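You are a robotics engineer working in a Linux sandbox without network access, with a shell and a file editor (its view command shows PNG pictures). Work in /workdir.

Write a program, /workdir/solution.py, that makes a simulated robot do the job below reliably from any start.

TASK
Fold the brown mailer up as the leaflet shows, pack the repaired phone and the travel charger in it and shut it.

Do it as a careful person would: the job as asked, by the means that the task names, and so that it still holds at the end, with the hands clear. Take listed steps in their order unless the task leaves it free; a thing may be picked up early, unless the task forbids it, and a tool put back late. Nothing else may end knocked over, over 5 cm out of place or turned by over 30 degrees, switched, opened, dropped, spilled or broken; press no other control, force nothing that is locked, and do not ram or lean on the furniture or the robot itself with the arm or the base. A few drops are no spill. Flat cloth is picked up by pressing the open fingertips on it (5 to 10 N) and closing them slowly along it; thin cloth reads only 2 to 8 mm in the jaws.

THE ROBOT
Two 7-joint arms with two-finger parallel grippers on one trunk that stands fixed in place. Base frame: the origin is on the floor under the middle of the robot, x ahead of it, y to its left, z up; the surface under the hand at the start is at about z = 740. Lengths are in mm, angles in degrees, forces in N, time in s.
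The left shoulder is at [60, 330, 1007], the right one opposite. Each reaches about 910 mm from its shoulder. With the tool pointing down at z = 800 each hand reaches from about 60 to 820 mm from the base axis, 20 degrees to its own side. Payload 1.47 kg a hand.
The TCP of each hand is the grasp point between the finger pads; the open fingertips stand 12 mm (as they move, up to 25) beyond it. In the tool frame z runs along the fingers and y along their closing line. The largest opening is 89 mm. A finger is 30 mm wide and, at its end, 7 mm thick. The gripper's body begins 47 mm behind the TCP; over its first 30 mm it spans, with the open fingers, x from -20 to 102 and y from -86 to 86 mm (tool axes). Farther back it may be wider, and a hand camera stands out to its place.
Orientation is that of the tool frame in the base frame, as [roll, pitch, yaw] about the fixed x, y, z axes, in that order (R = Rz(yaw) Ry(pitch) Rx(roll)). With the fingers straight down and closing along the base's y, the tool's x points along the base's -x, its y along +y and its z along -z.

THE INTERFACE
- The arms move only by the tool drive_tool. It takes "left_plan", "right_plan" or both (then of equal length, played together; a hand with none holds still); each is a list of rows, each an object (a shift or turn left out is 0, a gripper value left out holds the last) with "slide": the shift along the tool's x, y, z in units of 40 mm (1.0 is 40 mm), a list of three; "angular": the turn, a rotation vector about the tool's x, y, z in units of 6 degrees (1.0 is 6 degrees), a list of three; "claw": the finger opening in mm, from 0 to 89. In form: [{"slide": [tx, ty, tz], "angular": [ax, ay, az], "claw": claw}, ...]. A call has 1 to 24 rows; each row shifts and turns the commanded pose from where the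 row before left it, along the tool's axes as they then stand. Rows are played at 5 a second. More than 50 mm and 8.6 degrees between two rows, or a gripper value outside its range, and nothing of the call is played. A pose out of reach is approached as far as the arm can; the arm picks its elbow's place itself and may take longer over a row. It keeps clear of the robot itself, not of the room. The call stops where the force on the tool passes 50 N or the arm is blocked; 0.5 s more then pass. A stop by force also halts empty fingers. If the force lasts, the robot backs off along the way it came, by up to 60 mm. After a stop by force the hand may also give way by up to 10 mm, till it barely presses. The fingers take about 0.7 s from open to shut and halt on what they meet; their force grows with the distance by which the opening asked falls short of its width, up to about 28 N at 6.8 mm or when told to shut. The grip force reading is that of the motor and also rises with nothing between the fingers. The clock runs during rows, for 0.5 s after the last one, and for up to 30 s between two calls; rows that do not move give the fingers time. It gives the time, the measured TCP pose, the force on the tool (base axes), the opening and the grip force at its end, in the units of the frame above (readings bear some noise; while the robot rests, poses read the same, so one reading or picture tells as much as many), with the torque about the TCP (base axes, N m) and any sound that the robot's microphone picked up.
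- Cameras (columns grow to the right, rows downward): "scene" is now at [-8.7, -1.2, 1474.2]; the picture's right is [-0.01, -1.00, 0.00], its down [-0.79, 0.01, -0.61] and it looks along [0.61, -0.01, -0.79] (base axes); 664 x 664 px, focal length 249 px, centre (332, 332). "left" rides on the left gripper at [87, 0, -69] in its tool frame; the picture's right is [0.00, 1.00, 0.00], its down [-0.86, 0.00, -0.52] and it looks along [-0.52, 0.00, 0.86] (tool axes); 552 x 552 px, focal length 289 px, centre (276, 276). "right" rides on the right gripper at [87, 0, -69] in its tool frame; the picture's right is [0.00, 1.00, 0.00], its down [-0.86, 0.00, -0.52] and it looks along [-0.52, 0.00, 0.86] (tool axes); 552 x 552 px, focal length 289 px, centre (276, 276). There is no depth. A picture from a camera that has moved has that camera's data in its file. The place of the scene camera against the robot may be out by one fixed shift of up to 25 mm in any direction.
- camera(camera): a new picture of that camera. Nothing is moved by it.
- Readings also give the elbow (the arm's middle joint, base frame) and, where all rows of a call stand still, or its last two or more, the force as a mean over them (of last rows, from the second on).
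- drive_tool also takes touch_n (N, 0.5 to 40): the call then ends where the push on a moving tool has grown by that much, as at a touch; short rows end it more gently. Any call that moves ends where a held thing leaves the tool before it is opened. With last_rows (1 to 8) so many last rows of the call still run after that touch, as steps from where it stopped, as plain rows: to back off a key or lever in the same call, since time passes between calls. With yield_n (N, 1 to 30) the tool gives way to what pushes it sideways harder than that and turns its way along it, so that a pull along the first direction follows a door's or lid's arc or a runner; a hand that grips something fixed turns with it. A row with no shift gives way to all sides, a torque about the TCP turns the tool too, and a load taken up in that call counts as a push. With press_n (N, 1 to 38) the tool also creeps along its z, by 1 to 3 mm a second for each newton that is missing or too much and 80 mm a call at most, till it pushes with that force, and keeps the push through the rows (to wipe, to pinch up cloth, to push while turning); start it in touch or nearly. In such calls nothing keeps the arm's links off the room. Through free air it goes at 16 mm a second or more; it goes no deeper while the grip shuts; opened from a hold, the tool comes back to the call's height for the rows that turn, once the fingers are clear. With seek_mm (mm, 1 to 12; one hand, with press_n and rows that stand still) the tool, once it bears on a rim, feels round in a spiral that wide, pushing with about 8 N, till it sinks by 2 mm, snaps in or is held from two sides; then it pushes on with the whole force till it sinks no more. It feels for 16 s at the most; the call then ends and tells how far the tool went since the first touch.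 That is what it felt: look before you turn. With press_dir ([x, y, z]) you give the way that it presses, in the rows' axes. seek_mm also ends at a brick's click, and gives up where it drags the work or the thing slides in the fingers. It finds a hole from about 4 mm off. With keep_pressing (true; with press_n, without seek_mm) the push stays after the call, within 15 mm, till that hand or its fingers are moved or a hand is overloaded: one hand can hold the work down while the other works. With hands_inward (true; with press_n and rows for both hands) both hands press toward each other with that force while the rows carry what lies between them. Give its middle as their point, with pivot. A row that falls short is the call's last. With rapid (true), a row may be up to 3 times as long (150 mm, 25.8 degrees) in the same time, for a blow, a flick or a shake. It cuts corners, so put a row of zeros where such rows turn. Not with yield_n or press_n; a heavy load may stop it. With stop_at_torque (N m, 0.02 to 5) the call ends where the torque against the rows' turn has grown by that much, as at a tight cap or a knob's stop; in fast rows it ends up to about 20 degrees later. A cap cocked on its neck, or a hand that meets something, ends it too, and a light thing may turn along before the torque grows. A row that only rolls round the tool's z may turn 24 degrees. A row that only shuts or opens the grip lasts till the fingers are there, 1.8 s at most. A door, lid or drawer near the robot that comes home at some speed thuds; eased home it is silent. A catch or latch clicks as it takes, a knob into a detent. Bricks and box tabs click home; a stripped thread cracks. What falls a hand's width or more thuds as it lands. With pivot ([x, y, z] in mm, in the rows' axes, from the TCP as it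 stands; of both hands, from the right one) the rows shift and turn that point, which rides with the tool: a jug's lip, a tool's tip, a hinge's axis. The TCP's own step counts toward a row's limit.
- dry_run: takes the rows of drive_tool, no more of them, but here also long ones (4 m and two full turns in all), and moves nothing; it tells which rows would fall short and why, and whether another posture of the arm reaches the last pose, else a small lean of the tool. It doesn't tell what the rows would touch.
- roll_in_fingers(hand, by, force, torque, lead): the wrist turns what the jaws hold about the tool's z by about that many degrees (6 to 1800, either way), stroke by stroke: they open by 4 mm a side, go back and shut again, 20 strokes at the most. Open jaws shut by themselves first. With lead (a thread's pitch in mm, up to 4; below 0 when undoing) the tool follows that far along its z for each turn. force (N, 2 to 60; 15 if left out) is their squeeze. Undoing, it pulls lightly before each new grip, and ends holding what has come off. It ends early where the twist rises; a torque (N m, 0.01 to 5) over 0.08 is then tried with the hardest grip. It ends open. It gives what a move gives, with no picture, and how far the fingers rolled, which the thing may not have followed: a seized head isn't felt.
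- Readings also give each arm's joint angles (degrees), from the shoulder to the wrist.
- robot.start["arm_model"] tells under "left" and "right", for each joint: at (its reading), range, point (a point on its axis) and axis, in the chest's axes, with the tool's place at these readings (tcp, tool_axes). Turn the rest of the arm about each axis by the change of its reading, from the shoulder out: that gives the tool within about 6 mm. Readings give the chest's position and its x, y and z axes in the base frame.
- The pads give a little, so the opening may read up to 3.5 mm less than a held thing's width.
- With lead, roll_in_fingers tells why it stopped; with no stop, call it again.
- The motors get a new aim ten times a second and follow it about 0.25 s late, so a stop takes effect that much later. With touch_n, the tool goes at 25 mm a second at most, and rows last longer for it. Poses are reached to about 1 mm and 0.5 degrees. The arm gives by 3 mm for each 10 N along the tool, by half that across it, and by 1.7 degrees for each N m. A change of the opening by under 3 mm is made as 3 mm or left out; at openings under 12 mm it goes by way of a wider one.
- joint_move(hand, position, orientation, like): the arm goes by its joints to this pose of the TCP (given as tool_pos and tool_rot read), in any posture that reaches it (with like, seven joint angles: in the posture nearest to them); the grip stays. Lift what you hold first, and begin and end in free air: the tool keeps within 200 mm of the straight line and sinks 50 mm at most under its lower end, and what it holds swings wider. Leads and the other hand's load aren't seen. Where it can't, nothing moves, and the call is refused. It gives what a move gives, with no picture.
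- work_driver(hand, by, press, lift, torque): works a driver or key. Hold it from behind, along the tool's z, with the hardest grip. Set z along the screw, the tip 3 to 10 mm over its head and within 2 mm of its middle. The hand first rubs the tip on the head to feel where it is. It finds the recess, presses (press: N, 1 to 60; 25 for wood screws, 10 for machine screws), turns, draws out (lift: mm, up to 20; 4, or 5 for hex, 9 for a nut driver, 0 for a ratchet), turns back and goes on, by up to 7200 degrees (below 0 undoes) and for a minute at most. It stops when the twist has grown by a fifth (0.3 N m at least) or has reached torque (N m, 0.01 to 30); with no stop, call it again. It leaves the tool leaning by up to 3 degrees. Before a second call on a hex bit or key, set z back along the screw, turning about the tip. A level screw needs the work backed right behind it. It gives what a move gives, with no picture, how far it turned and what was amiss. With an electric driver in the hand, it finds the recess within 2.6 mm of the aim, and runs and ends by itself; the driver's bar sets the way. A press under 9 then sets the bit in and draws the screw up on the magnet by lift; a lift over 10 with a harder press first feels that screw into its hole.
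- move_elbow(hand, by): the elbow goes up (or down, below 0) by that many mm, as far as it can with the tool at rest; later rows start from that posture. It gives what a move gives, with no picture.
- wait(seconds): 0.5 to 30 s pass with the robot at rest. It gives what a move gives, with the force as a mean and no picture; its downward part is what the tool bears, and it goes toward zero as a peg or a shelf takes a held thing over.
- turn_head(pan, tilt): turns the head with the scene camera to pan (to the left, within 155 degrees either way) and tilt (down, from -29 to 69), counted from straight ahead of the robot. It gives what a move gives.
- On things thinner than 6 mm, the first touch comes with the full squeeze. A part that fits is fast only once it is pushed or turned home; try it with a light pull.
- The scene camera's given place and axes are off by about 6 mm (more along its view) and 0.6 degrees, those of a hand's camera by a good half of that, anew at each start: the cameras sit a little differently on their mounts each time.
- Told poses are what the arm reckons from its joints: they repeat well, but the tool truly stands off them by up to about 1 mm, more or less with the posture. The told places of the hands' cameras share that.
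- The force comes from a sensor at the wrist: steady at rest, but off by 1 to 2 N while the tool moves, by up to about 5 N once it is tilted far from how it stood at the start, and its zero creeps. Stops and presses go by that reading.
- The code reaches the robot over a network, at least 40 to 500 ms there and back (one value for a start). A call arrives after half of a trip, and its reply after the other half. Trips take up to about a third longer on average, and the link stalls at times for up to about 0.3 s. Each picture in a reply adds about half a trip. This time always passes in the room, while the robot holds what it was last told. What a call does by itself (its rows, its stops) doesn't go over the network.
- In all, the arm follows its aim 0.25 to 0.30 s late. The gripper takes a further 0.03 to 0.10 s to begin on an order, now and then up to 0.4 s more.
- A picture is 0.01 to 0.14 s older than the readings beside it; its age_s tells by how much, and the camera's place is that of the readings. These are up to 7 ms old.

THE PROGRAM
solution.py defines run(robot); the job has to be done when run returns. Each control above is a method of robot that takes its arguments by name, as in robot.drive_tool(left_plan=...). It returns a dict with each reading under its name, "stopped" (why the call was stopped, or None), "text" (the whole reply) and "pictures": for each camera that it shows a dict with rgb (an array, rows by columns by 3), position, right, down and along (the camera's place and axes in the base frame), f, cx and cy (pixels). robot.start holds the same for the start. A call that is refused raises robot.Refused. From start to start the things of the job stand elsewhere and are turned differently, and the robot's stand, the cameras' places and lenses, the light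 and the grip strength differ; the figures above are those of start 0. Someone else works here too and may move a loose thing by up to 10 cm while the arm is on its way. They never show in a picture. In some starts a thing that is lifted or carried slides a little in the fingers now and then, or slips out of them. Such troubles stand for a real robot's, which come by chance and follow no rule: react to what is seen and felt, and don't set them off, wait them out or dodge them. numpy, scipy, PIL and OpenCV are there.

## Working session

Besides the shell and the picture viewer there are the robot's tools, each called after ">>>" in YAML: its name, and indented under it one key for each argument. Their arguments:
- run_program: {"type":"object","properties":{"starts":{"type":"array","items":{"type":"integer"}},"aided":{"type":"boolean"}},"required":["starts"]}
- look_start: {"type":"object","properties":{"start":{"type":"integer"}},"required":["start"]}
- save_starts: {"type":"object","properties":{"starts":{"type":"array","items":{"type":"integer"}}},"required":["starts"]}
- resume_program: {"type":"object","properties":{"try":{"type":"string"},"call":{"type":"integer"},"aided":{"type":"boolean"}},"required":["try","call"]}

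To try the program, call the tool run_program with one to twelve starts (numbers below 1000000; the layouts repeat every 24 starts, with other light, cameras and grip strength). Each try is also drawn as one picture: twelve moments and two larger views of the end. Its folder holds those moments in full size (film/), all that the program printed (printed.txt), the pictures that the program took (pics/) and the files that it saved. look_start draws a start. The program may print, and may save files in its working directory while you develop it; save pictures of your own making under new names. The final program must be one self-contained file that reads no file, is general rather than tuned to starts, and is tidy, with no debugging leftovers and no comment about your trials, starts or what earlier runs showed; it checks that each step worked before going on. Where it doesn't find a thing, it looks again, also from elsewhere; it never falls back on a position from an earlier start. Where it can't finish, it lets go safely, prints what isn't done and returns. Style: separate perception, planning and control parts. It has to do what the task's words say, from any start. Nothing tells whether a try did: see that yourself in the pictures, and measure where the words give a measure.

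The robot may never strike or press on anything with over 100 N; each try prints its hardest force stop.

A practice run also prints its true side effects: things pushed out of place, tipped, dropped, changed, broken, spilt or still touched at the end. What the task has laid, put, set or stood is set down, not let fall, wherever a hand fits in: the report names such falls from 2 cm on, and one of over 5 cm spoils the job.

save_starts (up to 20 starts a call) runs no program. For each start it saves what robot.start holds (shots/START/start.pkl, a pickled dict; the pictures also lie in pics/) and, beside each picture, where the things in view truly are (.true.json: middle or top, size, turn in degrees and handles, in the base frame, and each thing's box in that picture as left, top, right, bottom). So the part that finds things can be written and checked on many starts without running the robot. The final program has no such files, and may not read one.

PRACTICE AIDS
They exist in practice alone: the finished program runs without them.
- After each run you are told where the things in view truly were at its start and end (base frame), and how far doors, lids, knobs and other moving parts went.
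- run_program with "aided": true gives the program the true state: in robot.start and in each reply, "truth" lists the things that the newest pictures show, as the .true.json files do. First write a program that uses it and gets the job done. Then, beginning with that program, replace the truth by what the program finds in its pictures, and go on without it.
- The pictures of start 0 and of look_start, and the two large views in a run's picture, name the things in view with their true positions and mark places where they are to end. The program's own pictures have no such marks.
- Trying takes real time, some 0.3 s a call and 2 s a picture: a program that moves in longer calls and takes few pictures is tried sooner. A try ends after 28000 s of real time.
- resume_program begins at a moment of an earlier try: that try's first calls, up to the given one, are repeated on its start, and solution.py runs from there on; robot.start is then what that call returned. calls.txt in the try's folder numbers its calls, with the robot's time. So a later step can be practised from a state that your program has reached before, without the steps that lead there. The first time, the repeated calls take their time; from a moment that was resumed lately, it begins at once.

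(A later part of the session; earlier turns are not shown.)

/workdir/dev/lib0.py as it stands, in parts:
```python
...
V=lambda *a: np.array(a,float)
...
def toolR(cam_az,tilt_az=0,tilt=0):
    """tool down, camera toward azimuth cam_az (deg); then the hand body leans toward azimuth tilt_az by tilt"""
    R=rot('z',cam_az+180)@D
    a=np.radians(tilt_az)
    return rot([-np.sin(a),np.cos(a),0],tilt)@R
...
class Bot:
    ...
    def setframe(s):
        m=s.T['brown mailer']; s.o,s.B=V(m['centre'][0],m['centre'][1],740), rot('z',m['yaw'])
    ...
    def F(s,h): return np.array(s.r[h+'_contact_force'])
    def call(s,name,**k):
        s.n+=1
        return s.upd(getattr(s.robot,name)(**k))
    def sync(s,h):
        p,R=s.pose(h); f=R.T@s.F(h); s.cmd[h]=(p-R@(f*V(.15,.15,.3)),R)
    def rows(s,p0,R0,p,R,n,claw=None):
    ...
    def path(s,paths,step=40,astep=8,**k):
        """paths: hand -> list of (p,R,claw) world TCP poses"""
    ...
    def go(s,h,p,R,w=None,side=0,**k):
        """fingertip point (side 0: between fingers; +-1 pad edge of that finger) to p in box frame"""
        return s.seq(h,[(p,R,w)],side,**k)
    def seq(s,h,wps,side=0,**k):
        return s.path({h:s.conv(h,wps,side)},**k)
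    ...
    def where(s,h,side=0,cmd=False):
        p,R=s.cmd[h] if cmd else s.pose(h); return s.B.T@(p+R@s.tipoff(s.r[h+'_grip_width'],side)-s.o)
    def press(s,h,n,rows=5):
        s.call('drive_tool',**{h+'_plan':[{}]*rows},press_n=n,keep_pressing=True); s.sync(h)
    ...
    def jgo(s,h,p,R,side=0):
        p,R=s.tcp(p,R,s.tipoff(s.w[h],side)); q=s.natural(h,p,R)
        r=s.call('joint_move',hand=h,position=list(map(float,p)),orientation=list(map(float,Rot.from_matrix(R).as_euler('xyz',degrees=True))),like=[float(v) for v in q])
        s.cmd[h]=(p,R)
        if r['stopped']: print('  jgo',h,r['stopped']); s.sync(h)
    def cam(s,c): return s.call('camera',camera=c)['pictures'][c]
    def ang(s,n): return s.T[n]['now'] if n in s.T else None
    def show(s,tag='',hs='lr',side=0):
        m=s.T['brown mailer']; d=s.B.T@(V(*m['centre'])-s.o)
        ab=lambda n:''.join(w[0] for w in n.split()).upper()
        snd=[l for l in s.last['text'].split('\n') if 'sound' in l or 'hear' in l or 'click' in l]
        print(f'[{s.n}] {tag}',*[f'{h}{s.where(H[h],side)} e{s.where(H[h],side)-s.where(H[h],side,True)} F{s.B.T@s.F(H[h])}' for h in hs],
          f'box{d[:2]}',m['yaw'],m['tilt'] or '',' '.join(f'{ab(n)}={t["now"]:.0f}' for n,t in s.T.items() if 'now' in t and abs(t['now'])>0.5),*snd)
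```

```bash
cd /workdir; cat > solution.py <<'E'
import sys; sys.path.insert(0,'/workdir/dev')
from lib0 import *
def run(robot):
    b=Bot(robot)
    RL=toolR(180,180,20); RR=toolR(0,-90,10); sd=1
    b.jgo('left',(-60,20,200),RL); b.jgo('right',(55,-130,200),RR,sd)
    b.go('left',(-60,20,14),RL,0)
    b.go('left',(-60,20,0),RL,touch_n=2,step=4); b.press('left',20); b.show('press','l'); b.setframe()
    for tilt,dz in ((3,-1.5),(10,-1.5),(20,-1.5)):
        RR=toolR(0,-90,tilt); b.setframe()
        b.go('right',(55,-123,8),RR,89,sd)
        b.go('right',(55,-123,-3),RR,None,sd,touch_n=2,step=2); b.show(f'touch {tilt}','r',sd)
        z0=b.where('right',sd)[2]; z=z0+dz
        for y in (-123,-119,-117,-116,-115,-114,-113,-112):
            b.go('right',(55,y,z),RR,None,sd); b.show(f'edge{y}','r',sd)
            if (b.B.T@b.F('right'))[1]<-8: break
        r=60.5
        def arc(a): t=np.radians(a); return (55,y+r*(1-np.cos(t)),z+r*np.sin(t))
        for a in (1.5,3,6,10):
            b.go('right',arc(a),RR,None,sd,step=3); b.show(f'a{a}','r',sd)
        if b.ang('front wall')>3:
            for a in (20,30,40,50,60):
                b.go('right',arc(a),RR,None,sd,step=3); b.show(f'a{a}','r',sd)
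            b.go('right',V(*arc(60))+V(0,-45,0),RR,None,sd,step=10); b.show('off','r',sd)
            b.call('wait',seconds=10); b.show('w10','')
            break
E
```

```text
(no output)
```

>>> run_program:
  starts: [9]
  aided: true

```text
start 9: the program ran to its end; ended at 55 s after 47 calls; force stops 0; side effects: mailer is still touched; picture: runs/011_start9/film.png
truly, at the start (base frame, mm): brown mailer middle [566.0, 38.0, 741.0], turned -69.0 degrees; repaired phone middle [728.0, -282.0, 748.0], turned 112.0 degrees; brown mailer inside top [569.0, 40.0, 743.0], turned -69.0 degrees; travel charger middle [763.0, -177.0, 750.0], turned -32.0 degrees; brown mailer left front ear middle [443.0, 120.0, 741.0], turned to -0.0 degrees (shut 90.0, open 0.0); brown mailer left wall top middle [508.0, 191.0, 741.0], turned to 0.0 degrees (shut 90.0, open 0.0); brown mailer left inner wall middle [496.0, 222.0, 741.0], turned to 0.0 degrees (shut 90.0, open 0.0); brown mailer left outer wall middle [520.0, 159.0, 741.0], turned to -0.0 degrees (shut 90.0, open 0.0); brown mailer front wall middle [485.0, 8.0, 741.0], turned to 0.0 degrees (shut 90.0, open 0.0); brown mailer left back ear middle [603.0, 181.0, 741.0], turned to 0.0 degrees (shut 90.0, open 0.0); brown mailer right front ear middle [528.0, -104.0, 741.0], turned to -0.0 degrees (shut 90.0, open 0.0); brown mailer back wall middle [647.0, 69.0, 741.0], turned to -0.0 degrees (shut 90.0, open 0.0); brown mailer left lid wing middle [688.0, 202.0, 741.0], turned to 0.0 degrees (shut 90.0, open 0.0); brown mailer right inner wall middle [635.0, -145.0, 741.0], turned to 0.0 degrees (shut 90.0, open 0.0); brown mailer right wall top middle [624.0, -114.0, 741.0], turned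 to 0.0 degrees (shut 90.0, open 0.0); brown mailer lid middle [727.0, 100.0, 741.0], turned to -0.0 degrees (shut 90.0, open 0.0)
truly, at the end (base frame, mm): brown mailer middle [576.0, 36.0, 741.0], turned -66.0 degrees; repaired phone middle [728.0, -282.0, 748.0], turned 112.0 degrees; brown mailer inside top [580.0, 37.0, 743.0], turned -66.0 degrees; travel charger middle [763.0, -177.0, 750.0], turned -32.0 degrees; brown mailer front wall middle [497.0, 0.0, 742.0], turned to 0.6 degrees (shut 90.0, open 0.0); brown mailer left outer wall middle [524.0, 154.0, 742.0], turned to 0.0 degrees (shut 90.0, open 0.0); brown mailer right front ear middle [546.0, -109.0, 742.0], turned to 0.0 degrees (shut 90.0, open 0.0); brown mailer left back ear middle [606.0, 180.0, 742.0], turned to 0.0 degrees (shut 90.0, open 0.0); brown mailer back wall middle [656.0, 71.0, 741.0], turned to 0.0 degrees (shut 90.0, open 0.0); brown mailer left wall top middle [510.0, 184.0, 742.0], turned to -0.0 degrees (shut 90.0, open 0.0); brown mailer right outer wall middle [628.0, -82.0, 742.0], turned to 0.0 degrees (shut 90.0, open 0.0); brown mailer left front ear middle [449.0, 110.0, 742.0], turned to 0.0 degrees (shut 90.0, open 0.0); brown mailer left inner wall middle [497.0, 215.0, 742.0], turned to -0.0 degrees (shut 90.0, open 0.0); brown mailer right wall top middle [642.0, -113.0, 742.0], turned to 0.0 degrees (shut 90.0, open 0.0); brown mailer left lid wing middle [690.0, 206.0, 742.0], turned to 0.0 degrees (shut 90.0, open 0.0); brown mailer right inner wall middle [656.0, -144.0, 742.0], turned to -0.0 degrees (shut 90.0, open 0.0)
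truly, parts that move: brown mailer left front ear turns from 90 (shut) to 0 (open) degrees: -0 at the start, -0 to -0 on the way, 0 at the end; brown mailer left wall top turns from 90 (shut) to 0 (open) degrees: 0 at the start, 0 to 0 on the way, -0 at the end; brown mailer left inner wall turns from 90 (shut) to 0 (open) degrees: 0 at the start, 0 to 0 on the way, -0 at the end; brown mailer left outer wall turns from 90 (shut) to 0 (open) degrees: -0 at the start, -0 to -0 on the way, 0 at the end; brown mailer front wall turns from 90 (shut) to 0 (open) degrees: 0 at the start, 0 to 3 on the way, 0.6 at the end; brown mailer left back ear turns from 90 (shut) to 0 (open) degrees: 0 at the start, 0 to 0 on the way, 0 at the end; brown mailer right front ear turns from 90 (shut) to 0 (open) degrees: -0 at the start, -0 to -0 on the way, 0 at the end; brown mailer back wall turns from 90 (shut) to 0 (open) degrees: -0 at the start, -0 to -0 on the way, 0 at the end
.1 2.8] -68.0  FW=1
[21] touch 10 r[  54.3 -122.8    1. ] e[0. 0. 0.] F[0.  0.1 0.1] box[0. 0.] -68.0  FW=1
[22] edge-123 r[  55.3 -122.3    1. ] e[0.3 0.5 1.6] F[-1.8 -0.5  3. ] box[0. 0.] -68.0  FW=1
[23] edge-119 r[  55.6 -119.5    0.9] e[ 0.6 -0.7  1.5] F[-0.3 -2.1  3.5] box[0. 0.] -68.0  FW=1
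[24] edge-117 r[  56.  -117.6    1. ] e[ 1.  -0.7  1.6] F[-0.6 -2.1  3.4] box[0. 0.] -68.0  FW=1
[25] edge-116 r[  55.9 -116.8    1. ] e[ 0.9 -0.9  1.6] F[ 0.2 -2.5  4.1] box[0. 0.] -68.0  FW=1
[26] edge-115 r[  55.9 -116.7    1. ] e[ 0.9 -1.7  1.6] F[-0.7 -4.6  5. ] box[0. 0.] -68.0  FW=1
[27] edge-114 r[  55.9 -116.7    1. ] e[ 0.9 -2.6  1.5] F[ 0.3 -5.4  4.2] box[0. 0.] -68.0  FW=1
[28] edge-113 r[  56.1 -116.5    0.9] e[ 1.1 -3.4  1.4] F[ 0.  -6.1  4.7] box[0. 0.] -68.0  FW=1
[29] edge-112 r[  56.2 -116.     0.9] e[ 1.2 -4.   1.5] F[ 0.8 -7.9  5.6] box[0.4 0.9] -68.0  FW=1
[30] a1.5 r[  57.  -115.2    0.8] e[ 2.  -3.1 -0.3] F[ 0.9 -6.7  3.9] box[0.4 0.9] -67.0  FW=1
[31] a3 r[  57.5 -114.5    0.8] e[ 2.5 -2.7 -1.7] F[ 1.3 -4.1  0.2] box[0.7 1.9] -67.0  FW=1
[32] a6 r[  57.8 -113.7    3.3] e[ 2.8 -2.2 -2.4] F[ 1.5 -3.8 -0.9] box[0.7 1.9] -67.0  FW=3
[33] a10 r[  55.9 -111.     9.5] e[ 0.9 -0.  -0.4] F[-0.2 -0.2 -0.1] box[0.7 1.9] -67.0  FW=1
[35] touch 20 r[  55.9 -122.7    2. ] e[-0.  0.  0.] F[-0.1  0.   0.1] box[0. 0.] -67.0  FW=1
[36] edge-123 r[  55.9 -122.5    1.9] e[0.9 0.3 1.4] F[ 1.1 -1.   3.3] box[0. 0.] -67.0  FW=1
[37] edge-119 r[  54.7 -118.9    1.8] e[-0.3 -0.1  1.4] F[ 0.3 -2.2  4.4] box[0. 0.] -67.0  FW=1
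[38] edge-117 r[  55.1 -117.7    1.8] e[ 0.1 -0.9  1.4] F[-0.1 -1.8  2.7] box[0. 0.] -67.0  FW=1
[39] edge-116 r[  54.7 -116.3    1.8] e[-0.3 -0.5  1.3] F[-0.  -2.9  4.8] box[0. 0.] -67.0  FW=1
[40] edge-115 r[  54.7 -116.3    1.7] e[-0.3 -1.4  1.2] F[ 0.  -3.   4.8] box[0. 0.] -67.0  FW=1
[41] edge-114 r[  54.7 -116.2    1.7] e[-0.3 -2.3  1.3] F[ 0.2 -4.4  4. ] box[0. 0.] -67.0  FW=1
[42] edge-113 r[  54.7 -116.3    1.8] e[-0.3 -3.2  1.2] F[ 0.7 -6.9  5.3] box[0. 0.] -67.0  FW=1
[43] edge-112 r[  54.7 -116.1    1.7] e[-0.3 -4.   1.2] F[ 0.7 -7.5  5.8] box[0. 0.] -67.0  FW=1
[44] a1.5 r[  55.6 -115.     1.8] e[ 0.6 -3.2 -0.3] F[ 1.1 -5.1  2.3] box[0.4 0.9] -67.0  FW=1
[45] a3 r[  55.9 -114.6    2. ] e[ 0.9 -2.9 -1.7] F[ 0.9 -3.8 -0.1] box[0.4 0.9] -66.0  FW=1
[46] a6 r[  56.3 -114.1    4.3] e[ 1.3 -2.6 -2.5] F[ 1.4 -3.8 -1.1] box[0.8 1.8] -66.0  FW=3
[47] a10 r[  54.5 -110.3   10.8] e[-0.5  0.6 -0.1] F[-0.2 -0.1 -0.1] box[0.8 1.8] -66.0  FW=1
```

```bash
cd /workdir; head -16 runs/011_start9/printed.txt | cut -c1-200
cat > solution.py <<'E'
import sys; sys.path.insert(0,'/workdir/dev')
from lib0 import *
def run(robot):
    b=Bot(robot); X=40
    RL=toolR(180,120,25); RR=toolR(0,-90,10); sd=1
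    RL=toolR(90,90,25)
    b.jgo('right',(X,-130,200),RR,sd); b.jgo('left',(X,100,200),RL); 
    b.go('left',(X,48,14),RL,0)
    b.go('left',(X,48,0),RL,touch_n=2,step=4); b.press('left',30); b.show('press','l'); b.setframe()
    for tilt,dz in ((10,-1.5),(20,-1.5),(4,-1.5)):
        RR=toolR(0,-90,tilt); b.setframe()
        b.go('right',(X,-123,8),RR,70,sd)
        b.go('right',(X,-123,-3),RR,None,sd,touch_n=2,step=2); b.show(f'touch {tilt}','r',sd)
        z0=b.where('right',sd)[2]; z=z0+dz
        for y in (-123,-116,-113,-110,-108):
            b.go('right',(X,y,z),RR,None,sd,step=3); b.show(f'edge{y}','r',sd)
            if (b.B.T@b.F('right'))[1]<-12: break
        r=60.5
        def arc(a): t=np.radians(a); return (X,y+r*(1-np.cos(t)),z+r*np.sin(t))
        for a in (3,6,10,15):
            b.go('right',arc(a),RR,None,sd,step=3); b.show(f'a{a}','r',sd)
        if b.ang('front wall')>5:
            for a in (20,30,40,50,60):
                b.go('right',arc(a),RR,None,sd,step=3); b.show(f'a{a}','r',sd)
            b.go('right',V(*arc(60))+V(0,-45,0),RR,None,sd,step=10); b.show('off','r',sd)
            b.call('wait',seconds=10); b.show('w10','')
            break
E
```

```text
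[5] press l[-57.2  22.3   7.3] e[-2.3 -0.8  6.1] F[-7.8 -5.3 20.2] box[2.9 2.1] -69.0  
[7] touch 3 r[  54.2 -123.7    0.4] e[-0.  -0.   0.1] F[-0.3 -0.2  0.2] box[0. 0.] -69.0  
[8] edge-123 r[  54.  -123.     0.3] e[-1.  -0.1  1.5] F[-0.4 -2.   3.3] box[0. 0.] -69.0  
[9] edge-119 r[  54.  -120.2    0.2] e[-1.  -1.4  1.3] F[-0.  -2.9  4.7] box[0. 0.] -69.0  
[10] edge-117 r[  54.2 -117.6    0.3] e[-0.8 -0.7  1.5] F[-0.2 -2.3  3. ] box[0. 0.] -69.0  
[11] edge-116 r[  54.4 -117.1    0.2] e[-0.6 -1.2  1.4] F[-0.7 -2.9  4. ] box[0. 0.] -69.0  
[12] edge-115 r[  54.4 -117.1    0.3] e[-0.6 -2.1  1.3] F[ 0.5 -5.4  5.3] box[0. 0.] -69.0  
[13] edge-114 r[  54.6 -116.7    0.2] e[-0.4 -2.6  1.2] F[ 0.1 -5.5  4.2] box[0. 0.] -69.0  
[14] edge-113 r[  54.9 -116.2    0.2] e[-0.1 -3.1  1.2] F[ 0.5 -7.   4.9] box[0.4 0.9] -69.0  
[15] edge-112 r[  54.9 -115.4    0.5] e[-0.1 -3.3  1.5] F[ 1.  -7.   4.9] box[0.4 0.9] -69.0  
[16] a1.5 r[  55.4 -114.7    0.5] e[ 0.4 -2.7 -0.1] F[ 1.  -6.1  3.3] box[0.7 1.9] -68.0  
[17] a3 r[  55.9 -114.1    0.6] e[ 0.9 -2.4 -1.4] F[ 1.4 -3.4 -0.3] box[0.7 1.9] -68.0  
[18] a6 r[  56.  -113.6    2.8] e[ 1.  -2.1 -2.3] F[ 1.3 -2.7 -1.1] box[0.7 1.9] -68.0  FW=2
[19] a10 r[  54.7 -111.1    8.5] e[-0.3 -0.2 -0.8] F[-0.  -0.1 -0.1] box[1.1 2.8] -68.0  FW=1
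[21] touch 10 r[  54.3 -122.8    1. ] e[0. 0. 0.] F[0.  0.1 0.1] box[0. 0.] -68.0  FW=1
[22] edge-123 r[  55.3 -122.3    1. ] e[0.3 0.5 1.6] F[-1.8 -0.5  3. ] box[0. 0.] -68.0  FW=1
```

>>> run_program:
  starts: [9]
  aided: true

```text
start 9: the program crashed; ended at 6 s after 1 calls; force stops 0; side effects: none; picture: runs/012_start9/film.png
truly, at the start (base frame, mm): brown mailer middle [566.0, 38.0, 741.0], turned -69.0 degrees; repaired phone middle [728.0, -282.0, 748.0], turned 112.0 degrees; brown mailer inside top [569.0, 40.0, 743.0], turned -69.0 degrees; travel charger middle [763.0, -177.0, 750.0], turned -32.0 degrees; brown mailer left front ear middle [443.0, 120.0, 741.0], turned to -0.0 degrees (shut 90.0, open 0.0); brown mailer left wall top middle [508.0, 191.0, 741.0], turned to 0.0 degrees (shut 90.0, open 0.0); brown mailer left inner wall middle [496.0, 222.0, 741.0], turned to 0.0 degrees (shut 90.0, open 0.0); brown mailer left outer wall middle [520.0, 159.0, 741.0], turned to -0.0 degrees (shut 90.0, open 0.0); brown mailer front wall middle [485.0, 8.0, 741.0], turned to 0.0 degrees (shut 90.0, open 0.0); brown mailer left back ear middle [603.0, 181.0, 741.0], turned to 0.0 degrees (shut 90.0, open 0.0); brown mailer right front ear middle [528.0, -104.0, 741.0], turned to -0.0 degrees (shut 90.0, open 0.0); brown mailer back wall middle [647.0, 69.0, 741.0], turned to -0.0 degrees (shut 90.0, open 0.0); brown mailer left lid wing middle [688.0, 202.0, 741.0], turned to 0.0 degrees (shut 90.0, open 0.0); brown mailer right inner wall middle [635.0, -145.0, 741.0], turned to 0.0 degrees (shut 90.0, open 0.0); brown mailer right wall top middle [624.0, -114.0, 741.0], turned to 0.0 degrees (shut 90.0, open 0.0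); brown mailer lid middle [727.0, 100.0, 741.0], turned to -0.0 degrees (shut 90.0, open 0.0)
truly, at the end (base frame, mm): brown mailer middle [566.0, 38.0, 741.0], turned -69.0 degrees; repaired phone middle [728.0, -282.0, 748.0], turned 112.0 degrees; brown mailer inside top [569.0, 40.0, 743.0], turned -69.0 degrees; travel charger middle [763.0, -177.0, 750.0], turned -32.0 degrees; brown mailer front wall middle [485.0, 8.0, 741.0], turned to 0.0 degrees (shut 90.0, open 0.0); brown mailer right front ear middle [528.0, -104.0, 741.0], turned to -0.0 degrees (shut 90.0, open 0.0); brown mailer right outer wall middle [611.0, -82.0, 741.0], turned to -0.0 degrees (shut 90.0, open 0.0); brown mailer right wall top middle [624.0, -114.0, 741.0], turned to 0.0 degrees (shut 90.0, open 0.0); brown mailer left front ear middle [443.0, 120.0, 741.0], turned to -0.0 degrees (shut 90.0, open 0.0); brown mailer right inner wall middle [635.0, -145.0, 741.0], turned to 0.0 degrees (shut 90.0, open 0.0); brown mailer back wall middle [647.0, 69.0, 741.0], turned to -0.0 degrees (shut 90.0, open 0.0); brown mailer left outer wall middle [520.0, 159.0, 741.0], turned to -0.0 degrees (shut 90.0, open 0.0); brown mailer right back ear middle [688.0, -43.0, 741.0], turned to 0.0 degrees (shut 90.0, open 0.0); brown mailer left wall top middle [508.0, 191.0, 741.0], turned to 0.0 degrees (shut 90.0, open 0.0); brown mailer left inner wall middle [496.0, 222.0, 741.0], turned to 0.0 degrees (shut 90.0, open 0.0); brown mailer left back ear middle [603.0, 181.0, 741.0], turned to 0.0 degrees (shut 90.0, open 0.0)
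truly, parts that move: brown mailer left front ear turns from 90 (shut) to 0 (open) degrees: -0 at the start, -0 to -0 on the way, -0 at the end; brown mailer left wall top turns from 90 (shut) to 0 (open) degrees: 0 at the start, 0 to 0 on the way, 0 at the end; brown mailer left inner wall turns from 90 (shut) to 0 (open) degrees: 0 at the start, 0 to 0 on the way, 0 at the end; brown mailer left outer wall turns from 90 (shut) to 0 (open) degrees: -0 at the start, -0 to -0 on the way, -0 at the end; brown mailer front wall turns from 90 (shut) to 0 (open) degrees: 0 at the start, 0 to 0 on the way, 0 at the end; brown mailer left back ear turns from 90 (shut) to 0 (open) degrees: 0 at the start, 0 to 0 on the way, 0 at the end; brown mailer right front ear turns from 90 (shut) to 0 (open) degrees: -0 at the start, -0 to -0 on the way, -0 at the end; brown mailer back wall turns from 90 (shut) to 0 (open) degrees: -0 at the start, -0 to -0 on the way, -0 at the end
Traceback (most recent call last):
  File "solution.py", line 7, in run
    b.jgo('right',(X,-130,200),RR,sd); b.jgo('left',(X,100,200),RL);
                                       ~~~~~^^^^^^^^^^^^^^^^^^^^^^^
  File "/workdir/dev/lib0.py", line 101, in jgo
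    r=s.call('joint_move',hand=h,position=list(map(float,p)),orientation=list(map(float,Rot.from_matrix(R).as_euler('xyz',degrees=True))),like=[float(v) for v in q])
                                                                                                                                                                  ^
TypeError: 'NoneType' object is not iterable
```

```bash
cd /workdir; sed -i 's/X=40/X=-45/; s/RL=toolR(90,90,25)/RL=toolR(90,130,12)/; s/(X,100,200)/(X,60,150)/' solution.py
```

```text
(no output)
```

>>> run_program:
  starts: [9]
  aided: true

```text
start 9: the program ran to its end; ended at 51 s after 38 calls; force stops 0; side effects: mailer is still touched; mailer front is still touched; mailer back is still touched; picture: runs/013_start9/film.png
truly, at the start (base frame, mm): brown mailer middle [566.0, 38.0, 741.0], turned -69.0 degrees; repaired phone middle [728.0, -282.0, 748.0], turned 112.0 degrees; brown mailer inside top [569.0, 40.0, 743.0], turned -69.0 degrees; travel charger middle [763.0, -177.0, 750.0], turned -32.0 degrees; brown mailer left front ear middle [443.0, 120.0, 741.0], turned to -0.0 degrees (shut 90.0, open 0.0); brown mailer left wall top middle [508.0, 191.0, 741.0], turned to 0.0 degrees (shut 90.0, open 0.0); brown mailer left inner wall middle [496.0, 222.0, 741.0], turned to 0.0 degrees (shut 90.0, open 0.0); brown mailer left outer wall middle [520.0, 159.0, 741.0], turned to -0.0 degrees (shut 90.0, open 0.0); brown mailer front wall middle [485.0, 8.0, 741.0], turned to 0.0 degrees (shut 90.0, open 0.0); brown mailer left back ear middle [603.0, 181.0, 741.0], turned to 0.0 degrees (shut 90.0, open 0.0); brown mailer right front ear middle [528.0, -104.0, 741.0], turned to -0.0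 degrees (shut 90.0, open 0.0); brown mailer back wall middle [647.0, 69.0, 741.0], turned to -0.0 degrees (shut 90.0, open 0.0); brown mailer left lid wing middle [688.0, 202.0, 741.0], turned to 0.0 degrees (shut 90.0, open 0.0); brown mailer right inner wall middle [635.0, -145.0, 741.0], turned to 0.0 degrees (shut 90.0, open 0.0); brown mailer right wall top middle [624.0, -114.0, 741.0], turned to 0.0 degrees (shut 90.0, open 0.0); brown mailer lid middle [727.0, 100.0, 741.0], turned to -0.0 degrees (shut 90.0, open 0.0)
truly, at the end (base frame, mm): brown mailer middle [574.0, 36.0, 745.0], turned -70.0 degrees; repaired phone middle [728.0, -282.0, 748.0], turned 112.0 degrees; brown mailer inside top [578.0, 38.0, 746.0], turned -70.0 degrees; travel charger middle [763.0, -177.0, 750.0], turned -32.0 degrees; brown mailer front wall middle [493.0, 6.0, 752.0], turned to 1.1 degrees (shut 90.0, open 0.0); brown mailer back wall middle [655.0, 66.0, 741.0], turned to 3.8 degrees (shut 90.0, open 0.0); brown mailer left front ear middle [452.0, 119.0, 751.0], turned to 0.0 degrees (shut 90.0, open 0.0); brown mailer left back ear middle [613.0, 178.0, 742.0], turned to 0.0 degrees (shut 90.0, open 0.0); brown mailer left outer wall middle [529.0, 157.0, 746.0], turned to 0.7 degrees (shut 90.0, open 0.0); brown mailer left wall top middle [517.0, 189.0, 746.0], turned to -0.0 degrees (shut 90.0, open 0.0); brown mailer lid middle [735.0, 96.0, 742.0], turned to 0.0 degrees (shut 90.0, open 0.0); brown mailer left lid wing middle [698.0, 199.0, 742.0], turned to 0.0 degrees (shut 90.0, open 0.0); brown mailer left inner wall middle [506.0, 220.0, 746.0], turned to -0.0 degrees (shut 90.0, open 0.0); brown mailer right front ear middle [535.0, -106.0, 751.0],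 turned to 0.0 degrees (shut 90.0, open 0.0); brown mailer right back ear middle [695.0, -47.0, 742.0], turned to 0.0 degrees (shut 90.0, open 0.0); brown mailer right outer wall middle [618.0, -85.0, 746.0], turned to 0.6 degrees (shut 90.0, open 0.0)
truly, parts that move: brown mailer left front ear turns from 90 (shut) to 0 (open) degrees: -0 at the start, -0 to -0 on the way, 0 at the end; brown mailer left wall top turns from 90 (shut) to 0 (open) degrees: 0 at the start, 0 to 0 on the way, -0 at the end; brown mailer left inner wall turns from 90 (shut) to 0 (open) degrees: 0 at the start, 0 to 0 on the way, -0 at the end; brown mailer left outer wall turns from 90 (shut) to 0 (open) degrees: -0 at the start, -0 to 0.7 on the way, 0.7 at the end; brown mailer front wall turns from 90 (shut) to 0 (open) degrees: 0 at the start, 0 to 1.5 on the way, 1.1 at the end; brown mailer left back ear turns from 90 (shut) to 0 (open) degrees: 0 at the start, 0 to 0 on the way, 0 at the end; brown mailer right front ear turns from 90 (shut) to 0 (open) degrees: -0 at the start, -0 to -0 on the way, 0 at the end; brown mailer back wall turns from 90 (shut) to 0 (open) degrees: -0 at the start, -0 to 3.8 on the way, 3.8 at the end
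[2.  2.4] -70.0  
[14] a6 r[ -44.6 -113.3    3. ] e[ 0.4 -4.6 -3.1] F[ 0.  -8.  -0.1] box[2.  2.4] -70.0 1 BW=1
[15] a10 r[ -44.7 -112.8    7.7] e[ 0.3 -4.7 -2.6] F[-0.1 -7.8 -0.2] box[2.  2.4] -69.0 2 BW=2
[16] a15 r[ -44.5 -112.4   12.5] e[ 0.5 -5.2 -3.1] F[ 1.  -9.1  0.1] box[2.4 3.4] -70.0 3 LOW=1 FW=2 BW=3
[18] touch 20 r[ -45.6 -122.3    2.3] e[-0. -0.  0.] F[-0.1 -0.2  0. ] box[0. 0.] -70.0  LOW=1 FW=1 ROW=1
[19] edge-123 r[ -45.3 -122.7    1.8] e[-0.3  0.5  1. ] F[-1.4 -0.6  2.8] box[0. 0.] -70.0  LOW=1 FW=1 ROW=1
[20] edge-116 r[ -44.6 -117.5    1.8] e[ 0.4 -0.8  0.9] F[ 0.2 -3.2  4.9] box[0. 0.] -70.0  LOW=1 FW=1 ROW=1
[21] edge-113 r[ -44.7 -116.9    2. ] e[ 0.3 -2.8  1. ] F[-0.1 -5.8  6. ] box[0. 0.] -70.0  LOW=1 FW=1 ROW=1
[22] edge-110 r[ -44.7 -116.7    2.1] e[ 0.3 -5.1  1.1] F[ 1.3 -8.7  6.3] box[0. 0.] -70.0  LOW=1 FW=1 ROW=1
[23] edge-108 r[ -44.7 -116.3    1.7] e[ 0.3 -6.3  0.6] F[  1.5 -10.7   7.4] box[0. 0.] -70.0  LOW=1 FW=1 ROW=1
[24] a3 r[ -44.7 -116.4    1.8] e[ 0.3 -6.6 -2.5] F[  0.2 -10.1   3. ] box[0. 0.] -70.0  LOW=1 FW=1 ROW=1
[25] a6 r[ -44.6 -116.2    3. ] e[ 0.4 -6.7 -4.4] F[ -0.3 -10.   -0.1] box[0. 0.] -70.0  LOW=1 FW=1 ROW=1
[26] a10 r[ -44.4 -115.9    6.6] e[ 0.6 -7.  -5. ] F[ -0.1 -10.1  -0.1] box[0.3 0.9] -70.0 2 LOW=1 FW=1 BW=2 ROW=1
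[27] a15 r[ -44.5 -115.1   12. ] e[ 0.5 -7.4 -4.7] F[ -0.3 -11.    0.2] box[0.3 0.9] -70.0 3 LOW=1 FW=1 BW=3 ROW=1
[29] touch 4 r[ -44.3 -123.3    0.5] e[-0. -0.  0.] F[-0.2 -0.   0.1] box[0. 0.] -70.0  LOW=1 FW=1 ROW=1
[30] edge-123 r[ -44.3 -122.8    0.4] e[0.7 0.7 1.3] F[ 1.  -0.4  2.6] box[0. 0.] -70.0  LOW=1 FW=1 ROW=1
[31] edge-116 r[ -45.8 -117.6    0.4] e[-0.8 -0.9  1.2] F[-0.5 -2.3  2.6] box[0. 0.] -70.0  LOW=1 FW=1 ROW=1
[32] edge-113 r[ -45.5 -117.6    0.3] e[-0.5 -3.1  0.7] F[ 0.9 -7.1  4.3] box[0. 0.] -70.0  LOW=1 FW=1 ROW=1
[33] edge-110 r[ -45.8 -117.3    0.3] e[-0.8 -5.5  0.5] F[ 0.9 -9.6  5.7] box[0. 0.] -70.0  LOW=1 FW=1 ROW=1
[34] edge-108 r[ -45.6 -117.4    0.4] e[-0.6 -6.9  0.2] F[  2.2 -13.2   6.7] box[0. 0.] -70.0  LOW=1 FW=1 ROW=1
[35] a3 r[ -45.7 -117.1    0.4] e[-0.7 -7.4 -2.6] F[  1.3 -11.9   2.4] box[0. 0.] -70.0  LOW=1 FW=1 ROW=1
[36] a6 r[ -45.8 -116.8    1.8] e[-0.8 -7.5 -4.3] F[  0.8 -11.3  -0.2] box[0. 0.] -70.0 1 LOW=1 FW=1 ROW=1
[37] a10 r[ -45.8 -116.3    6.6] e[-0.8 -7.4 -3.7] F[  0.4 -12.    0. ] box[0. 0.] -70.0 2 LOW=1 FW=1 BW=2 ROW=1
[38] a15 r[ -46.2 -115.7   11.8] e[-1.2 -8.  -3.7] F[  0.5 -12.3   0.1] box[0.3 0.9] -70.0 4 LOW=1 FW=1 BW=4 ROW=1
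```

```bash
cd /workdir; cat > solution.py <<'E'
import sys; sys.path.insert(0,'/workdir/dev')
from lib0 import *
def run(robot):
    b=Bot(robot); X=45; sd=1
    RL=toolR(180,180,20); RR=toolR(0,-90,2)
    b.jgo('left',(-160,60,200),RL); b.jgo('right',(X,-123,150),RR,sd); 
    b.go('right',(X,-122,8),RR,87,sd)
    b.go('right',(X,-122,-3),RR,None,sd,touch_n=2,step=2); b.show('touch','r',sd)
    z0=b.where('right',sd)[2]; pre=6
    b.go('right',(X,-122,z0-pre),RR,None,sd,step=3); b.show('pre','r',sd)
    def st(th,w):
        t=np.radians(th); hz=60.5*np.sin(t); phi=np.degrees(np.arcsin((hz-2.7)/w))
        return ((X,-56.5-60.5*np.cos(t),z0-pre+hz),toolR(0,90,phi),w)
    for th,w in ((0,80),(0,77),(5,77),(10,74),(15,74),(20,71),(30,68),(40,65)):
        b.seq('right',[st(th,w)],sd,step=3,astep=3); b.show(f'th{th} w{b.r["right_grip_width"]} g{b.r["right_finger_force"]}','r',sd)
    b.cam('right')
    p,R,w=st(40,65)
    b.call('drive_tool',right_plan=[{'claw':89}]); b.w['right']=89; b.show('open','r',sd)
    b.go('right',(X,-140,100),RR,None,sd); b.show('off','r',sd)
    b.call('wait',seconds=5); b.show('w5','')
    b.setframe()
    b.go('left',(-60,10,14),RL,0)
    b.go('left',(-60,10,0),RL,touch_n=2,step=4); b.press('left',15); b.show('press','l'); b.setframe()
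    RR=toolR(0,-90,40)
    b.go('right',(X,-140,60),RR,0); b.go('right',(X,-140,7),RR,0)
    def arc(a,r=48): t=np.radians(a); return (X,-56.5-r*np.cos(t)-7*np.sin(t),max(7,1.4+r*np.sin(t)-7*np.cos(t)))
    for top in (60,90,120,150):
        b.seq('right',[(arc(a),RR) for a in range(0 if top==60 else top-70,top+1,10)],step=6); b.show(f'at{top}','r')
        b.seq('right',[(arc(a),RR) for a in range(top,top-71,-10)],step=6); b.show(f'back','r')
        b.call('wait',seconds=5); b.show('w5','')
    b.call('wait',seconds=30); b.show('w30','')
E
```

```text
(no output)
```

>>> run_program:
  starts: [9]
  aided: true

```text
start 9: the program ran to its end; ended at 124 s after 35 calls; force stops 0; side effects: mailer is still touched; picture: runs/014_start9/film.png
truly, at the start (base frame, mm): brown mailer middle [566.0, 38.0, 741.0], turned -69.0 degrees; repaired phone middle [728.0, -282.0, 748.0], turned 112.0 degrees; brown mailer inside top [569.0, 40.0, 743.0], turned -69.0 degrees; travel charger middle [763.0, -177.0, 750.0], turned -32.0 degrees; brown mailer left front ear middle [443.0, 120.0, 741.0], turned to -0.0 degrees (shut 90.0, open 0.0); brown mailer left wall top middle [508.0, 191.0, 741.0], turned to 0.0 degrees (shut 90.0, open 0.0); brown mailer left inner wall middle [496.0, 222.0, 741.0], turned to 0.0 degrees (shut 90.0, open 0.0); brown mailer left outer wall middle [520.0, 159.0, 741.0], turned to -0.0 degrees (shut 90.0, open 0.0); brown mailer front wall middle [485.0, 8.0, 741.0], turned to 0.0 degrees (shut 90.0, open 0.0); brown mailer left back ear middle [603.0, 181.0, 741.0], turned to 0.0 degrees (shut 90.0, open 0.0); brown mailer right front ear middle [528.0, -104.0, 741.0], turned to -0.0 degrees (shut 90.0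, open 0.0); brown mailer back wall middle [647.0, 69.0, 741.0], turned to -0.0 degrees (shut 90.0, open 0.0); brown mailer left lid wing middle [688.0, 202.0, 741.0], turned to 0.0 degrees (shut 90.0, open 0.0); brown mailer right inner wall middle [635.0, -145.0, 741.0], turned to 0.0 degrees (shut 90.0, open 0.0); brown mailer right wall top middle [624.0, -114.0, 741.0], turned to 0.0 degrees (shut 90.0, open 0.0); brown mailer lid middle [727.0, 100.0, 741.0], turned to -0.0 degrees (shut 90.0, open 0.0)
truly, at the end (base frame, mm): brown mailer middle [566.0, 35.0, 741.0], turned -69.0 degrees; repaired phone middle [728.0, -282.0, 748.0], turned 112.0 degrees; brown mailer inside top [570.0, 37.0, 743.0], turned -69.0 degrees; travel charger middle [763.0, -177.0, 750.0], turned -32.0 degrees; brown mailer left outer wall middle [520.0, 156.0, 742.0], turned to 0.0 degrees (shut 90.0, open 0.0); brown mailer front wall middle [485.0, 5.0, 742.0], turned to 0.3 degrees (shut 90.0, open 0.0); brown mailer left back ear middle [604.0, 178.0, 742.0], turned to 0.0 degrees (shut 90.0, open 0.0); brown mailer left wall top middle [508.0, 188.0, 742.0], turned to -0.0 degrees (shut 90.0, open 0.0); brown mailer right front ear middle [529.0, -107.0, 742.0], turned to -0.0 degrees (shut 90.0, open 0.0); brown mailer back wall middle [648.0, 66.0, 741.0], turned to 0.0 degrees (shut 90.0, open 0.0); brown mailer left front ear middle [444.0, 117.0, 742.0], turned to 0.0 degrees (shut 90.0, open 0.0); brown mailer left inner wall middle [497.0, 219.0, 742.0], turned to -0.0 degrees (shut 90.0, open 0.0); brown mailer right outer wall middle [612.0, -85.0, 741.0], turned to -0.0 degrees (shut 90.0, open 0.0); brown mailer right wall top middle [624.0, -117.0, 741.0],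 turned to 0.0 degrees (shut 90.0, open 0.0); brown mailer left lid wing middle [689.0, 199.0, 742.0], turned to 0.0 degrees (shut 90.0, open 0.0); brown mailer lid middle [727.0, 97.0, 741.0], turned to -0.0 degrees (shut 90.0, open 0.0)
truly, parts that move: brown mailer left front ear turns from 90 (shut) to 0 (open) degrees: -0 at the start, -0 to -0 on the way, 0 at the end; brown mailer left wall top turns from 90 (shut) to 0 (open) degrees: 0 at the start, 0 to 0 on the way, -0 at the end; brown mailer left inner wall turns from 90 (shut) to 0 (open) degrees: 0 at the start, 0 to 0 on the way, -0 at the end; brown mailer left outer wall turns from 90 (shut) to 0 (open) degrees: -0 at the start, -0 to -0 on the way, 0 at the end; brown mailer front wall turns from 90 (shut) to 0 (open) degrees: 0 at the start, 0 to 3.3 on the way, 0.3 at the end; brown mailer left back ear turns from 90 (shut) to 0 (open) degrees: 0 at the start, 0 to 0 on the way, 0 at the end; brown mailer right front ear turns from 90 (shut) to 0 (open) degrees: -0 at the start, -0 to -0 on the way, -0 at the end; brown mailer back wall turns from 90 (shut) to 0 (open) degrees: -0 at the start, -0 to -0 on the way, 0 at the end
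[4] touch r[  45.  -122.9    0.1] e[ 0.  -0.   0.2] F[0.  0.  0.8] box[0. 0.] -69.0  
[5] pre r[  45.1 -122.6    0.4] e[0.1 0.5 5.4] F[ 0.7 -4.1  9. ] box[0. 0.] -69.0  
[6] th0 w82.5 g5.3 r[  44.6 -117.4    0.3] e[-0.4  0.9  5.3] F[ 0.8 -3.4  8.7] box[-0.9  0.4] -69.0  
[7] th0 w79.2 g5.5 r[  44.7 -117.3    0.1] e[-0.3  0.8  5.3] F[ 0.2 -2.2  7.9] box[-0.9  0.4] -69.0  
[8] th5 w78.8 g4.9 r[  44.7 -116.5    4. ] e[-0.3  1.1  4. ] F[ 0.5 -2.   6.8] box[-0.9  0.4] -69.0  FW=3
  STOP ['right'] stopped in row 2 (right hand): the held thing left the tool; the commanded pose is now the measured one
[9] th10 w72.8 g0.0 r[  44.8 -112.1    9.8] e[-0.  -0.   0.2] F[-0.1 -0.3  0.7] box[-0.6  1.3] -69.0  FW=1
[10] th15 w74.5 g2.9 r[  45.1 -111.3   14.6] e[0.1 3.8 4.6] F[0.7 2.3 6.2] box[-0.6  1.3] -69.0  FW=1
[11] th20 w72.0 g2.1 r[  44.7 -109.9   19.8] e[-0.3  3.9  4.5] F[0.1 2.8 6.3] box[-1.3 -0.6] -69.0  FW=1
[12] th30 w69.2 g1.6 r[  44.8 -108.    26.9] e[-0.2  1.3  1.9] F[-0.4  1.7  2.8] box[-0.3 -6.3] -70.0  FW=1
[13] th40 w66.3 g0.0 r[  44.8 -101.5   35.2] e[-0.2  1.7  1.5] F[0.3 1.4 3.1] box[-1.  -8.2] -70.0  FW=1
[15] open r[  44.5 -108.2   46.5] e[-0.5  0.3  0.6] F[ 0.5 -0.5  2.5] box[-1.4 -3.7] -69.0  FW=1
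[16] off r[  45.2 -139.9   99.6] e[ 0.2 -0.3 -0.1] F[-0.2 -0.2 -0.3] box[-1.4 -3.7] -69.0  FW=1
[17] w5 box[-1.4 -3.7] -69.0  FW=1
[20] press l[-57.5  11.8   7.5] e[-1.6 -0.6  4.3] F[-5.2 -4.  14.3] box[2.9 2.1] -69.0  FW=1
[23] at60 r[ 44.9 -86.4  39.5] e[-0.1  0.1  0. ] F[-0.3 -0.2 -0.1] box[0.4 0.9] -69.0  
[24] back r[  45.2 -102.6    6.7] e[ 0.2 -0.  -0.3] F[-0.1 -0.3  0.1] box[0.4 0.9] -69.0  
[25] w5 box[0.4 0.9] -69.0  
[26] at90 r[ 44.8 -63.4  48.6] e[-0.2  0.1 -0.8] F[-0.1 -0.3 -0.2] box[0.4 0.9] -69.0  
[27] back r[  45.3 -104.    11.2] e[ 0.3 -0.  -0. ] F[-0.1 -0.2 -0.1] box[0.4 0.9] -69.0  
[28] w5 box[0.4 0.9] -69.0  
[29] at120 r[ 45.1 -39.   45.7] e[ 0.1 -0.4 -0.8] F[-0.1 -0.4  0. ] box[0.4 0.9] -69.0  
[30] back r[ 44.2 -93.2  33.1] e[-0.8 -0.5 -0.6] F[-0.2 -0.2  0. ] box[0.4 0.9] -69.0  
[31] w5 box[0.4 0.9] -69.0  
[32] at150 r[ 44.7 -19.   30.7] e[-0.3 -0.6 -0.8] F[ 0.1 -0.1 -0.1] box[0.4 0.9] -69.0  
[33] back r[ 44.7 -71.4  46.9] e[-0.3  0.3 -0.6] F[-0.2 -0.2  0. ] box[0.4 0.9] -69.0  
[34] w5 box[0.4 0.9] -69.0  
[35] w30 box[1.3 0.6] -69.0
```

```bash
cd /workdir; sed -i 's/V(.15,.15,.3)/V(.6,.6,.55)/' dev/lib0.py; cat > solution.py <<'E'
import sys; sys.path.insert(0,'/workdir/dev')
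from lib0 import *
def run(robot):
    b=Bot(robot); X=45; sd=1
    RL=toolR(180,180,20); RR=toolR(0,-90,2)
    b.jgo('left',(-160,60,200),RL); b.jgo('right',(X,-123,150),RR,sd); 
    for pre,ast,w0 in ((14,8,74),(14,3,74),(18,8,71)):
        b.setframe()
        b.go('right',(X,-121,8),RR,87,sd)
        b.go('right',(X,-121,-3),RR,None,sd,touch_n=2,step=2); 
        z0=b.where('right',sd)[2]
        b.go('right',(X,-121,z0-pre),RR,None,sd,step=3); b.show('pre','r',sd)
        def st(th,w):
            t=np.radians(th); hz=60.5*np.sin(t); phi=np.degrees(np.arcsin((hz-2.7)/w))
            return ((X,-56.5-60.5*np.cos(t)+2,z0-pre+hz),toolR(0,90,phi),w)
        b.seq('right',[st(0,w0)]*2,sd); b.show(f'w{b.r["right_grip_width"]} g{b.r["right_finger_force"]}','r',sd)
        b.seq('right',[st(10,w0),st(20,w0-3),st(30,w0-6),st(40,w0-9)],sd,step=30,astep=ast); b.show(f'w{b.r["right_grip_width"]} g{b.r["right_finger_force"]}','r',sd)
        ok=b.ang('front wall')>20
        b.cam('right')
        b.call('drive_tool',right_plan=[{'claw':89}]); b.w['right']=89; b.show('open','r',sd)
        b.go('right',(X,-140,100),RR,None,sd); b.show('off','r',sd)
        if ok: break
    else: return
    b.call('wait',seconds=5); b.show('w5','')
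    b.setframe()
    b.go('left',(-60,10,14),RL,0)
    b.go('left',(-60,10,0),RL,touch_n=2,step=4); b.press('left',15); b.show('press','l'); b.setframe()
    RR=toolR(0,-90,40)
    b.go('right',(X,-140,60),RR,0); b.go('right',(X,-140,7),RR,0)
    def arc(a,r=48): t=np.radians(a); return (X,-56.5-r*np.cos(t)-7*np.sin(t),max(7,1.4+r*np.sin(t)-7*np.cos(t)))
    for top in (60,90,120,150):
        b.seq('right',[(arc(a),RR) for a in range(0 if top==60 else top-70,top+1,10)],step=6); b.show(f'at{top}','r')
        b.seq('right',[(arc(a),RR) for a in range(top,top-71,-10)],step=6); b.show(f'back','r')
        b.call('wait',seconds=5); b.show('w5','')
    b.call('wait',seconds=30); b.show('w30','')
E
```

```text
(no output)
```

>>> run_program:
  starts: [9]
  aided: true

```text
start 9: the program ran to its end; ended at 45 s after 26 calls; force stops 0; side effects: none; picture: runs/015_start9/film.png
truly, at the start (base frame, mm): brown mailer middle [566.0, 38.0, 741.0], turned -69.0 degrees; repaired phone middle [728.0, -282.0, 748.0], turned 112.0 degrees; brown mailer inside top [569.0, 40.0, 743.0], turned -69.0 degrees; travel charger middle [763.0, -177.0, 750.0], turned -32.0 degrees; brown mailer left front ear middle [443.0, 120.0, 741.0], turned to -0.0 degrees (shut 90.0, open 0.0); brown mailer left wall top middle [508.0, 191.0, 741.0], turned to 0.0 degrees (shut 90.0, open 0.0); brown mailer left inner wall middle [496.0, 222.0, 741.0], turned to 0.0 degrees (shut 90.0, open 0.0); brown mailer left outer wall middle [520.0, 159.0, 741.0], turned to -0.0 degrees (shut 90.0, open 0.0); brown mailer front wall middle [485.0, 8.0, 741.0], turned to 0.0 degrees (shut 90.0, open 0.0); brown mailer left back ear middle [603.0, 181.0, 741.0], turned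 to 0.0 degrees (shut 90.0, open 0.0); brown mailer right front ear middle [528.0, -104.0, 741.0], turned to -0.0 degrees (shut 90.0, open 0.0); brown mailer back wall middle [647.0, 69.0, 741.0], turned to -0.0 degrees (shut 90.0, open 0.0); brown mailer left lid wing middle [688.0, 202.0, 741.0], turned to 0.0 degrees (shut 90.0, open 0.0); brown mailer right inner wall middle [635.0, -145.0, 741.0], turned to 0.0 degrees (shut 90.0, open 0.0); brown mailer right wall top middle [624.0, -114.0, 741.0], turned to 0.0 degrees (shut 90.0, open 0.0); brown mailer lid middle [727.0, 100.0, 741.0], turned to -0.0 degrees (shut 90.0, open 0.0)
truly, at the end (base frame, mm): brown mailer middle [553.0, 36.0, 742.0], turned -69.0 degrees; repaired phone middle [728.0, -282.0, 748.0], turned 112.0 degrees; brown mailer inside top [557.0, 37.0, 743.0], turned -69.0 degrees; travel charger middle [763.0, -177.0, 750.0], turned -32.0 degrees; brown mailer front wall middle [472.0, 5.0, 742.0], turned to 0.1 degrees (shut 90.0, open 0.0); brown mailer right front ear middle [515.0, -107.0, 742.0], turned to 0.0 degrees (shut 90.0, open 0.0); brown mailer right outer wall middle [599.0, -85.0, 742.0], turned to 0.0 degrees (shut 90.0, open 0.0); brown mailer right wall top middle [611.0, -117.0, 742.0], turned to -0.0 degrees (shut 90.0, open 0.0); brown mailer left front ear middle [431.0, 118.0, 742.0], turned to 0.0 degrees (shut 90.0, open 0.0); brown mailer right inner wall middle [622.0, -148.0, 742.0], turned to 0.0 degrees (shut 90.0, open 0.0); brown mailer left back ear middle [592.0, 178.0, 742.0], turned to 0.1 degrees (shut 90.0, open 0.0); brown mailer back wall middle [635.0, 66.0, 742.0], turned to -0.0 degrees (shut 90.0, open 0.0); brown mailer left wall top middle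 [496.0, 188.0, 742.0], turned to 0.0 degrees (shut 90.0, open 0.0); brown mailer right back ear middle [676.0, -46.0, 742.0], turned to 0.1 degrees (shut 90.0, open 0.0); brown mailer left outer wall middle [508.0, 157.0, 742.0], turned to 0.0 degrees (shut 90.0, open 0.0); brown mailer left inner wall middle [485.0, 219.0, 742.0], turned to 0.0 degrees (shut 90.0, open 0.0)
truly, parts that move: brown mailer left front ear turns from 90 (shut) to 0 (open) degrees: -0 at the start, -0 to -0 on the way, 0 at the end; brown mailer left wall top turns from 90 (shut) to 0 (open) degrees: 0 at the start, 0 to 0 on the way, 0 at the end; brown mailer left inner wall turns from 90 (shut) to 0 (open) degrees: 0 at the start, 0 to 0 on the way, 0 at the end; brown mailer left outer wall turns from 90 (shut) to 0 (open) degrees: -0 at the start, -0 to 0.1 on the way, 0 at the end; brown mailer front wall turns from 90 (shut) to 0 (open) degrees: 0 at the start, 0 to 0.3 on the way, 0.1 at the end; brown mailer left back ear turns from 90 (shut) to 0 (open) degrees: 0 at the start, 0 to 0.1 on the way, 0.1 at the end; brown mailer right front ear turns from 90 (shut) to 0 (open) degrees: -0 at the start, -0 to -0 on the way, 0 at the end; brown mailer back wall turns from 90 (shut) to 0 (open) degrees: -0 at the start, -0 to -0 on the way, -0 at the end
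[5] pre r[  44.8 -121.5    0.4] e[-0.2  0.9 13.3] F[ 2.3 -9.4 22.2] box[0. 0.] -69.0  
[6] w80.4 g14.6 r[  44.4 -116.3    0.3] e[-0.6  1.9 12.3] F[ 0.8 -7.7 19.5] box[-0.6  1.3] -69.0  
[7] w67.3 g0.9 r[ 44.7 -99.6  28.7] e[-0.3  1.9  2.7] F[-0.4  1.8  3.3] box[-0.4 -9.5] -70.0  
[9] open r[  44.5 -103.8   41.8] e[-0.5  2.5  4.4] F[-0.3 -1.4  3.8] box[-0.5 -4.1] -69.0  
[10] off r[  45.3 -139.4  100.1] e[0.3 0.2 0.4] F[-0.1 -0.2  0. ] box[-0.5 -4.1] -69.0  
[13] pre r[  44.8 -121.1    0.1] e[-0.2  1.  13.1] F[ 2.3 -8.  24.2] box[0. 0.] -69.0  
[14] w80.8 g15.0 r[  44.7 -117.     0.2] e[-0.3  1.5 11.9] F[ 2.6 -7.3 21.5] box[0. 0.] -69.0  
  STOP ['right'] stopped in row 6 (right hand): the held thing left the tool; the commanded pose is now the measured one
[15] w72.0 g0.0 r[  44.9 -109.5    9.5] e[ 0.2 -0.3  0.9] F[ 0.3 -0.4  1.7] box[-1.  -8.2] -69.0  
[17] open r[  44.9 -116.5   16.9] e[ 0.1 -0.2  0.8] F[-0.  -0.6  2.3] box[-1.2 -6. ] -69.0  
[18] off r[  45.6 -139.8  100.4] e[0.6 0.  0.5] F[-0.2  0.2  0. ] box[-0.9 -5. ] -69.0  
[21] pre r[  45.3 -120.9    0.2] e[ 0.3  1.5 16.9] F[  4.1 -11.2  29.2] box[0. 0.] -69.0  
[22] w80.8 g19.8 r[  44.5 -117.9    0.2] e[-0.5  2.1 15.1] F[ 2.5 -9.1 26.5] box[-0.4 -0.9] -69.0  
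[23] w64.0 g0.1 r[  44.2 -100.    25.1] e[-0.8  1.4  3.1] F[-0.6  1.3  3.8] box[ -0.6 -12.6] -70.0  
[25] open r[  43.9 -105.7   37.9] e[-1.1  0.7  3.9] F[-0.2 -2.5  6.8] box[-1.4 -3.7] -70.0  
[26] off r[  44.4 -139.8  100.9] e[-0.6  0.   1.1] F[-0.2 -0.2 -0.1] box[-1.4 -3.7] -69.0
```

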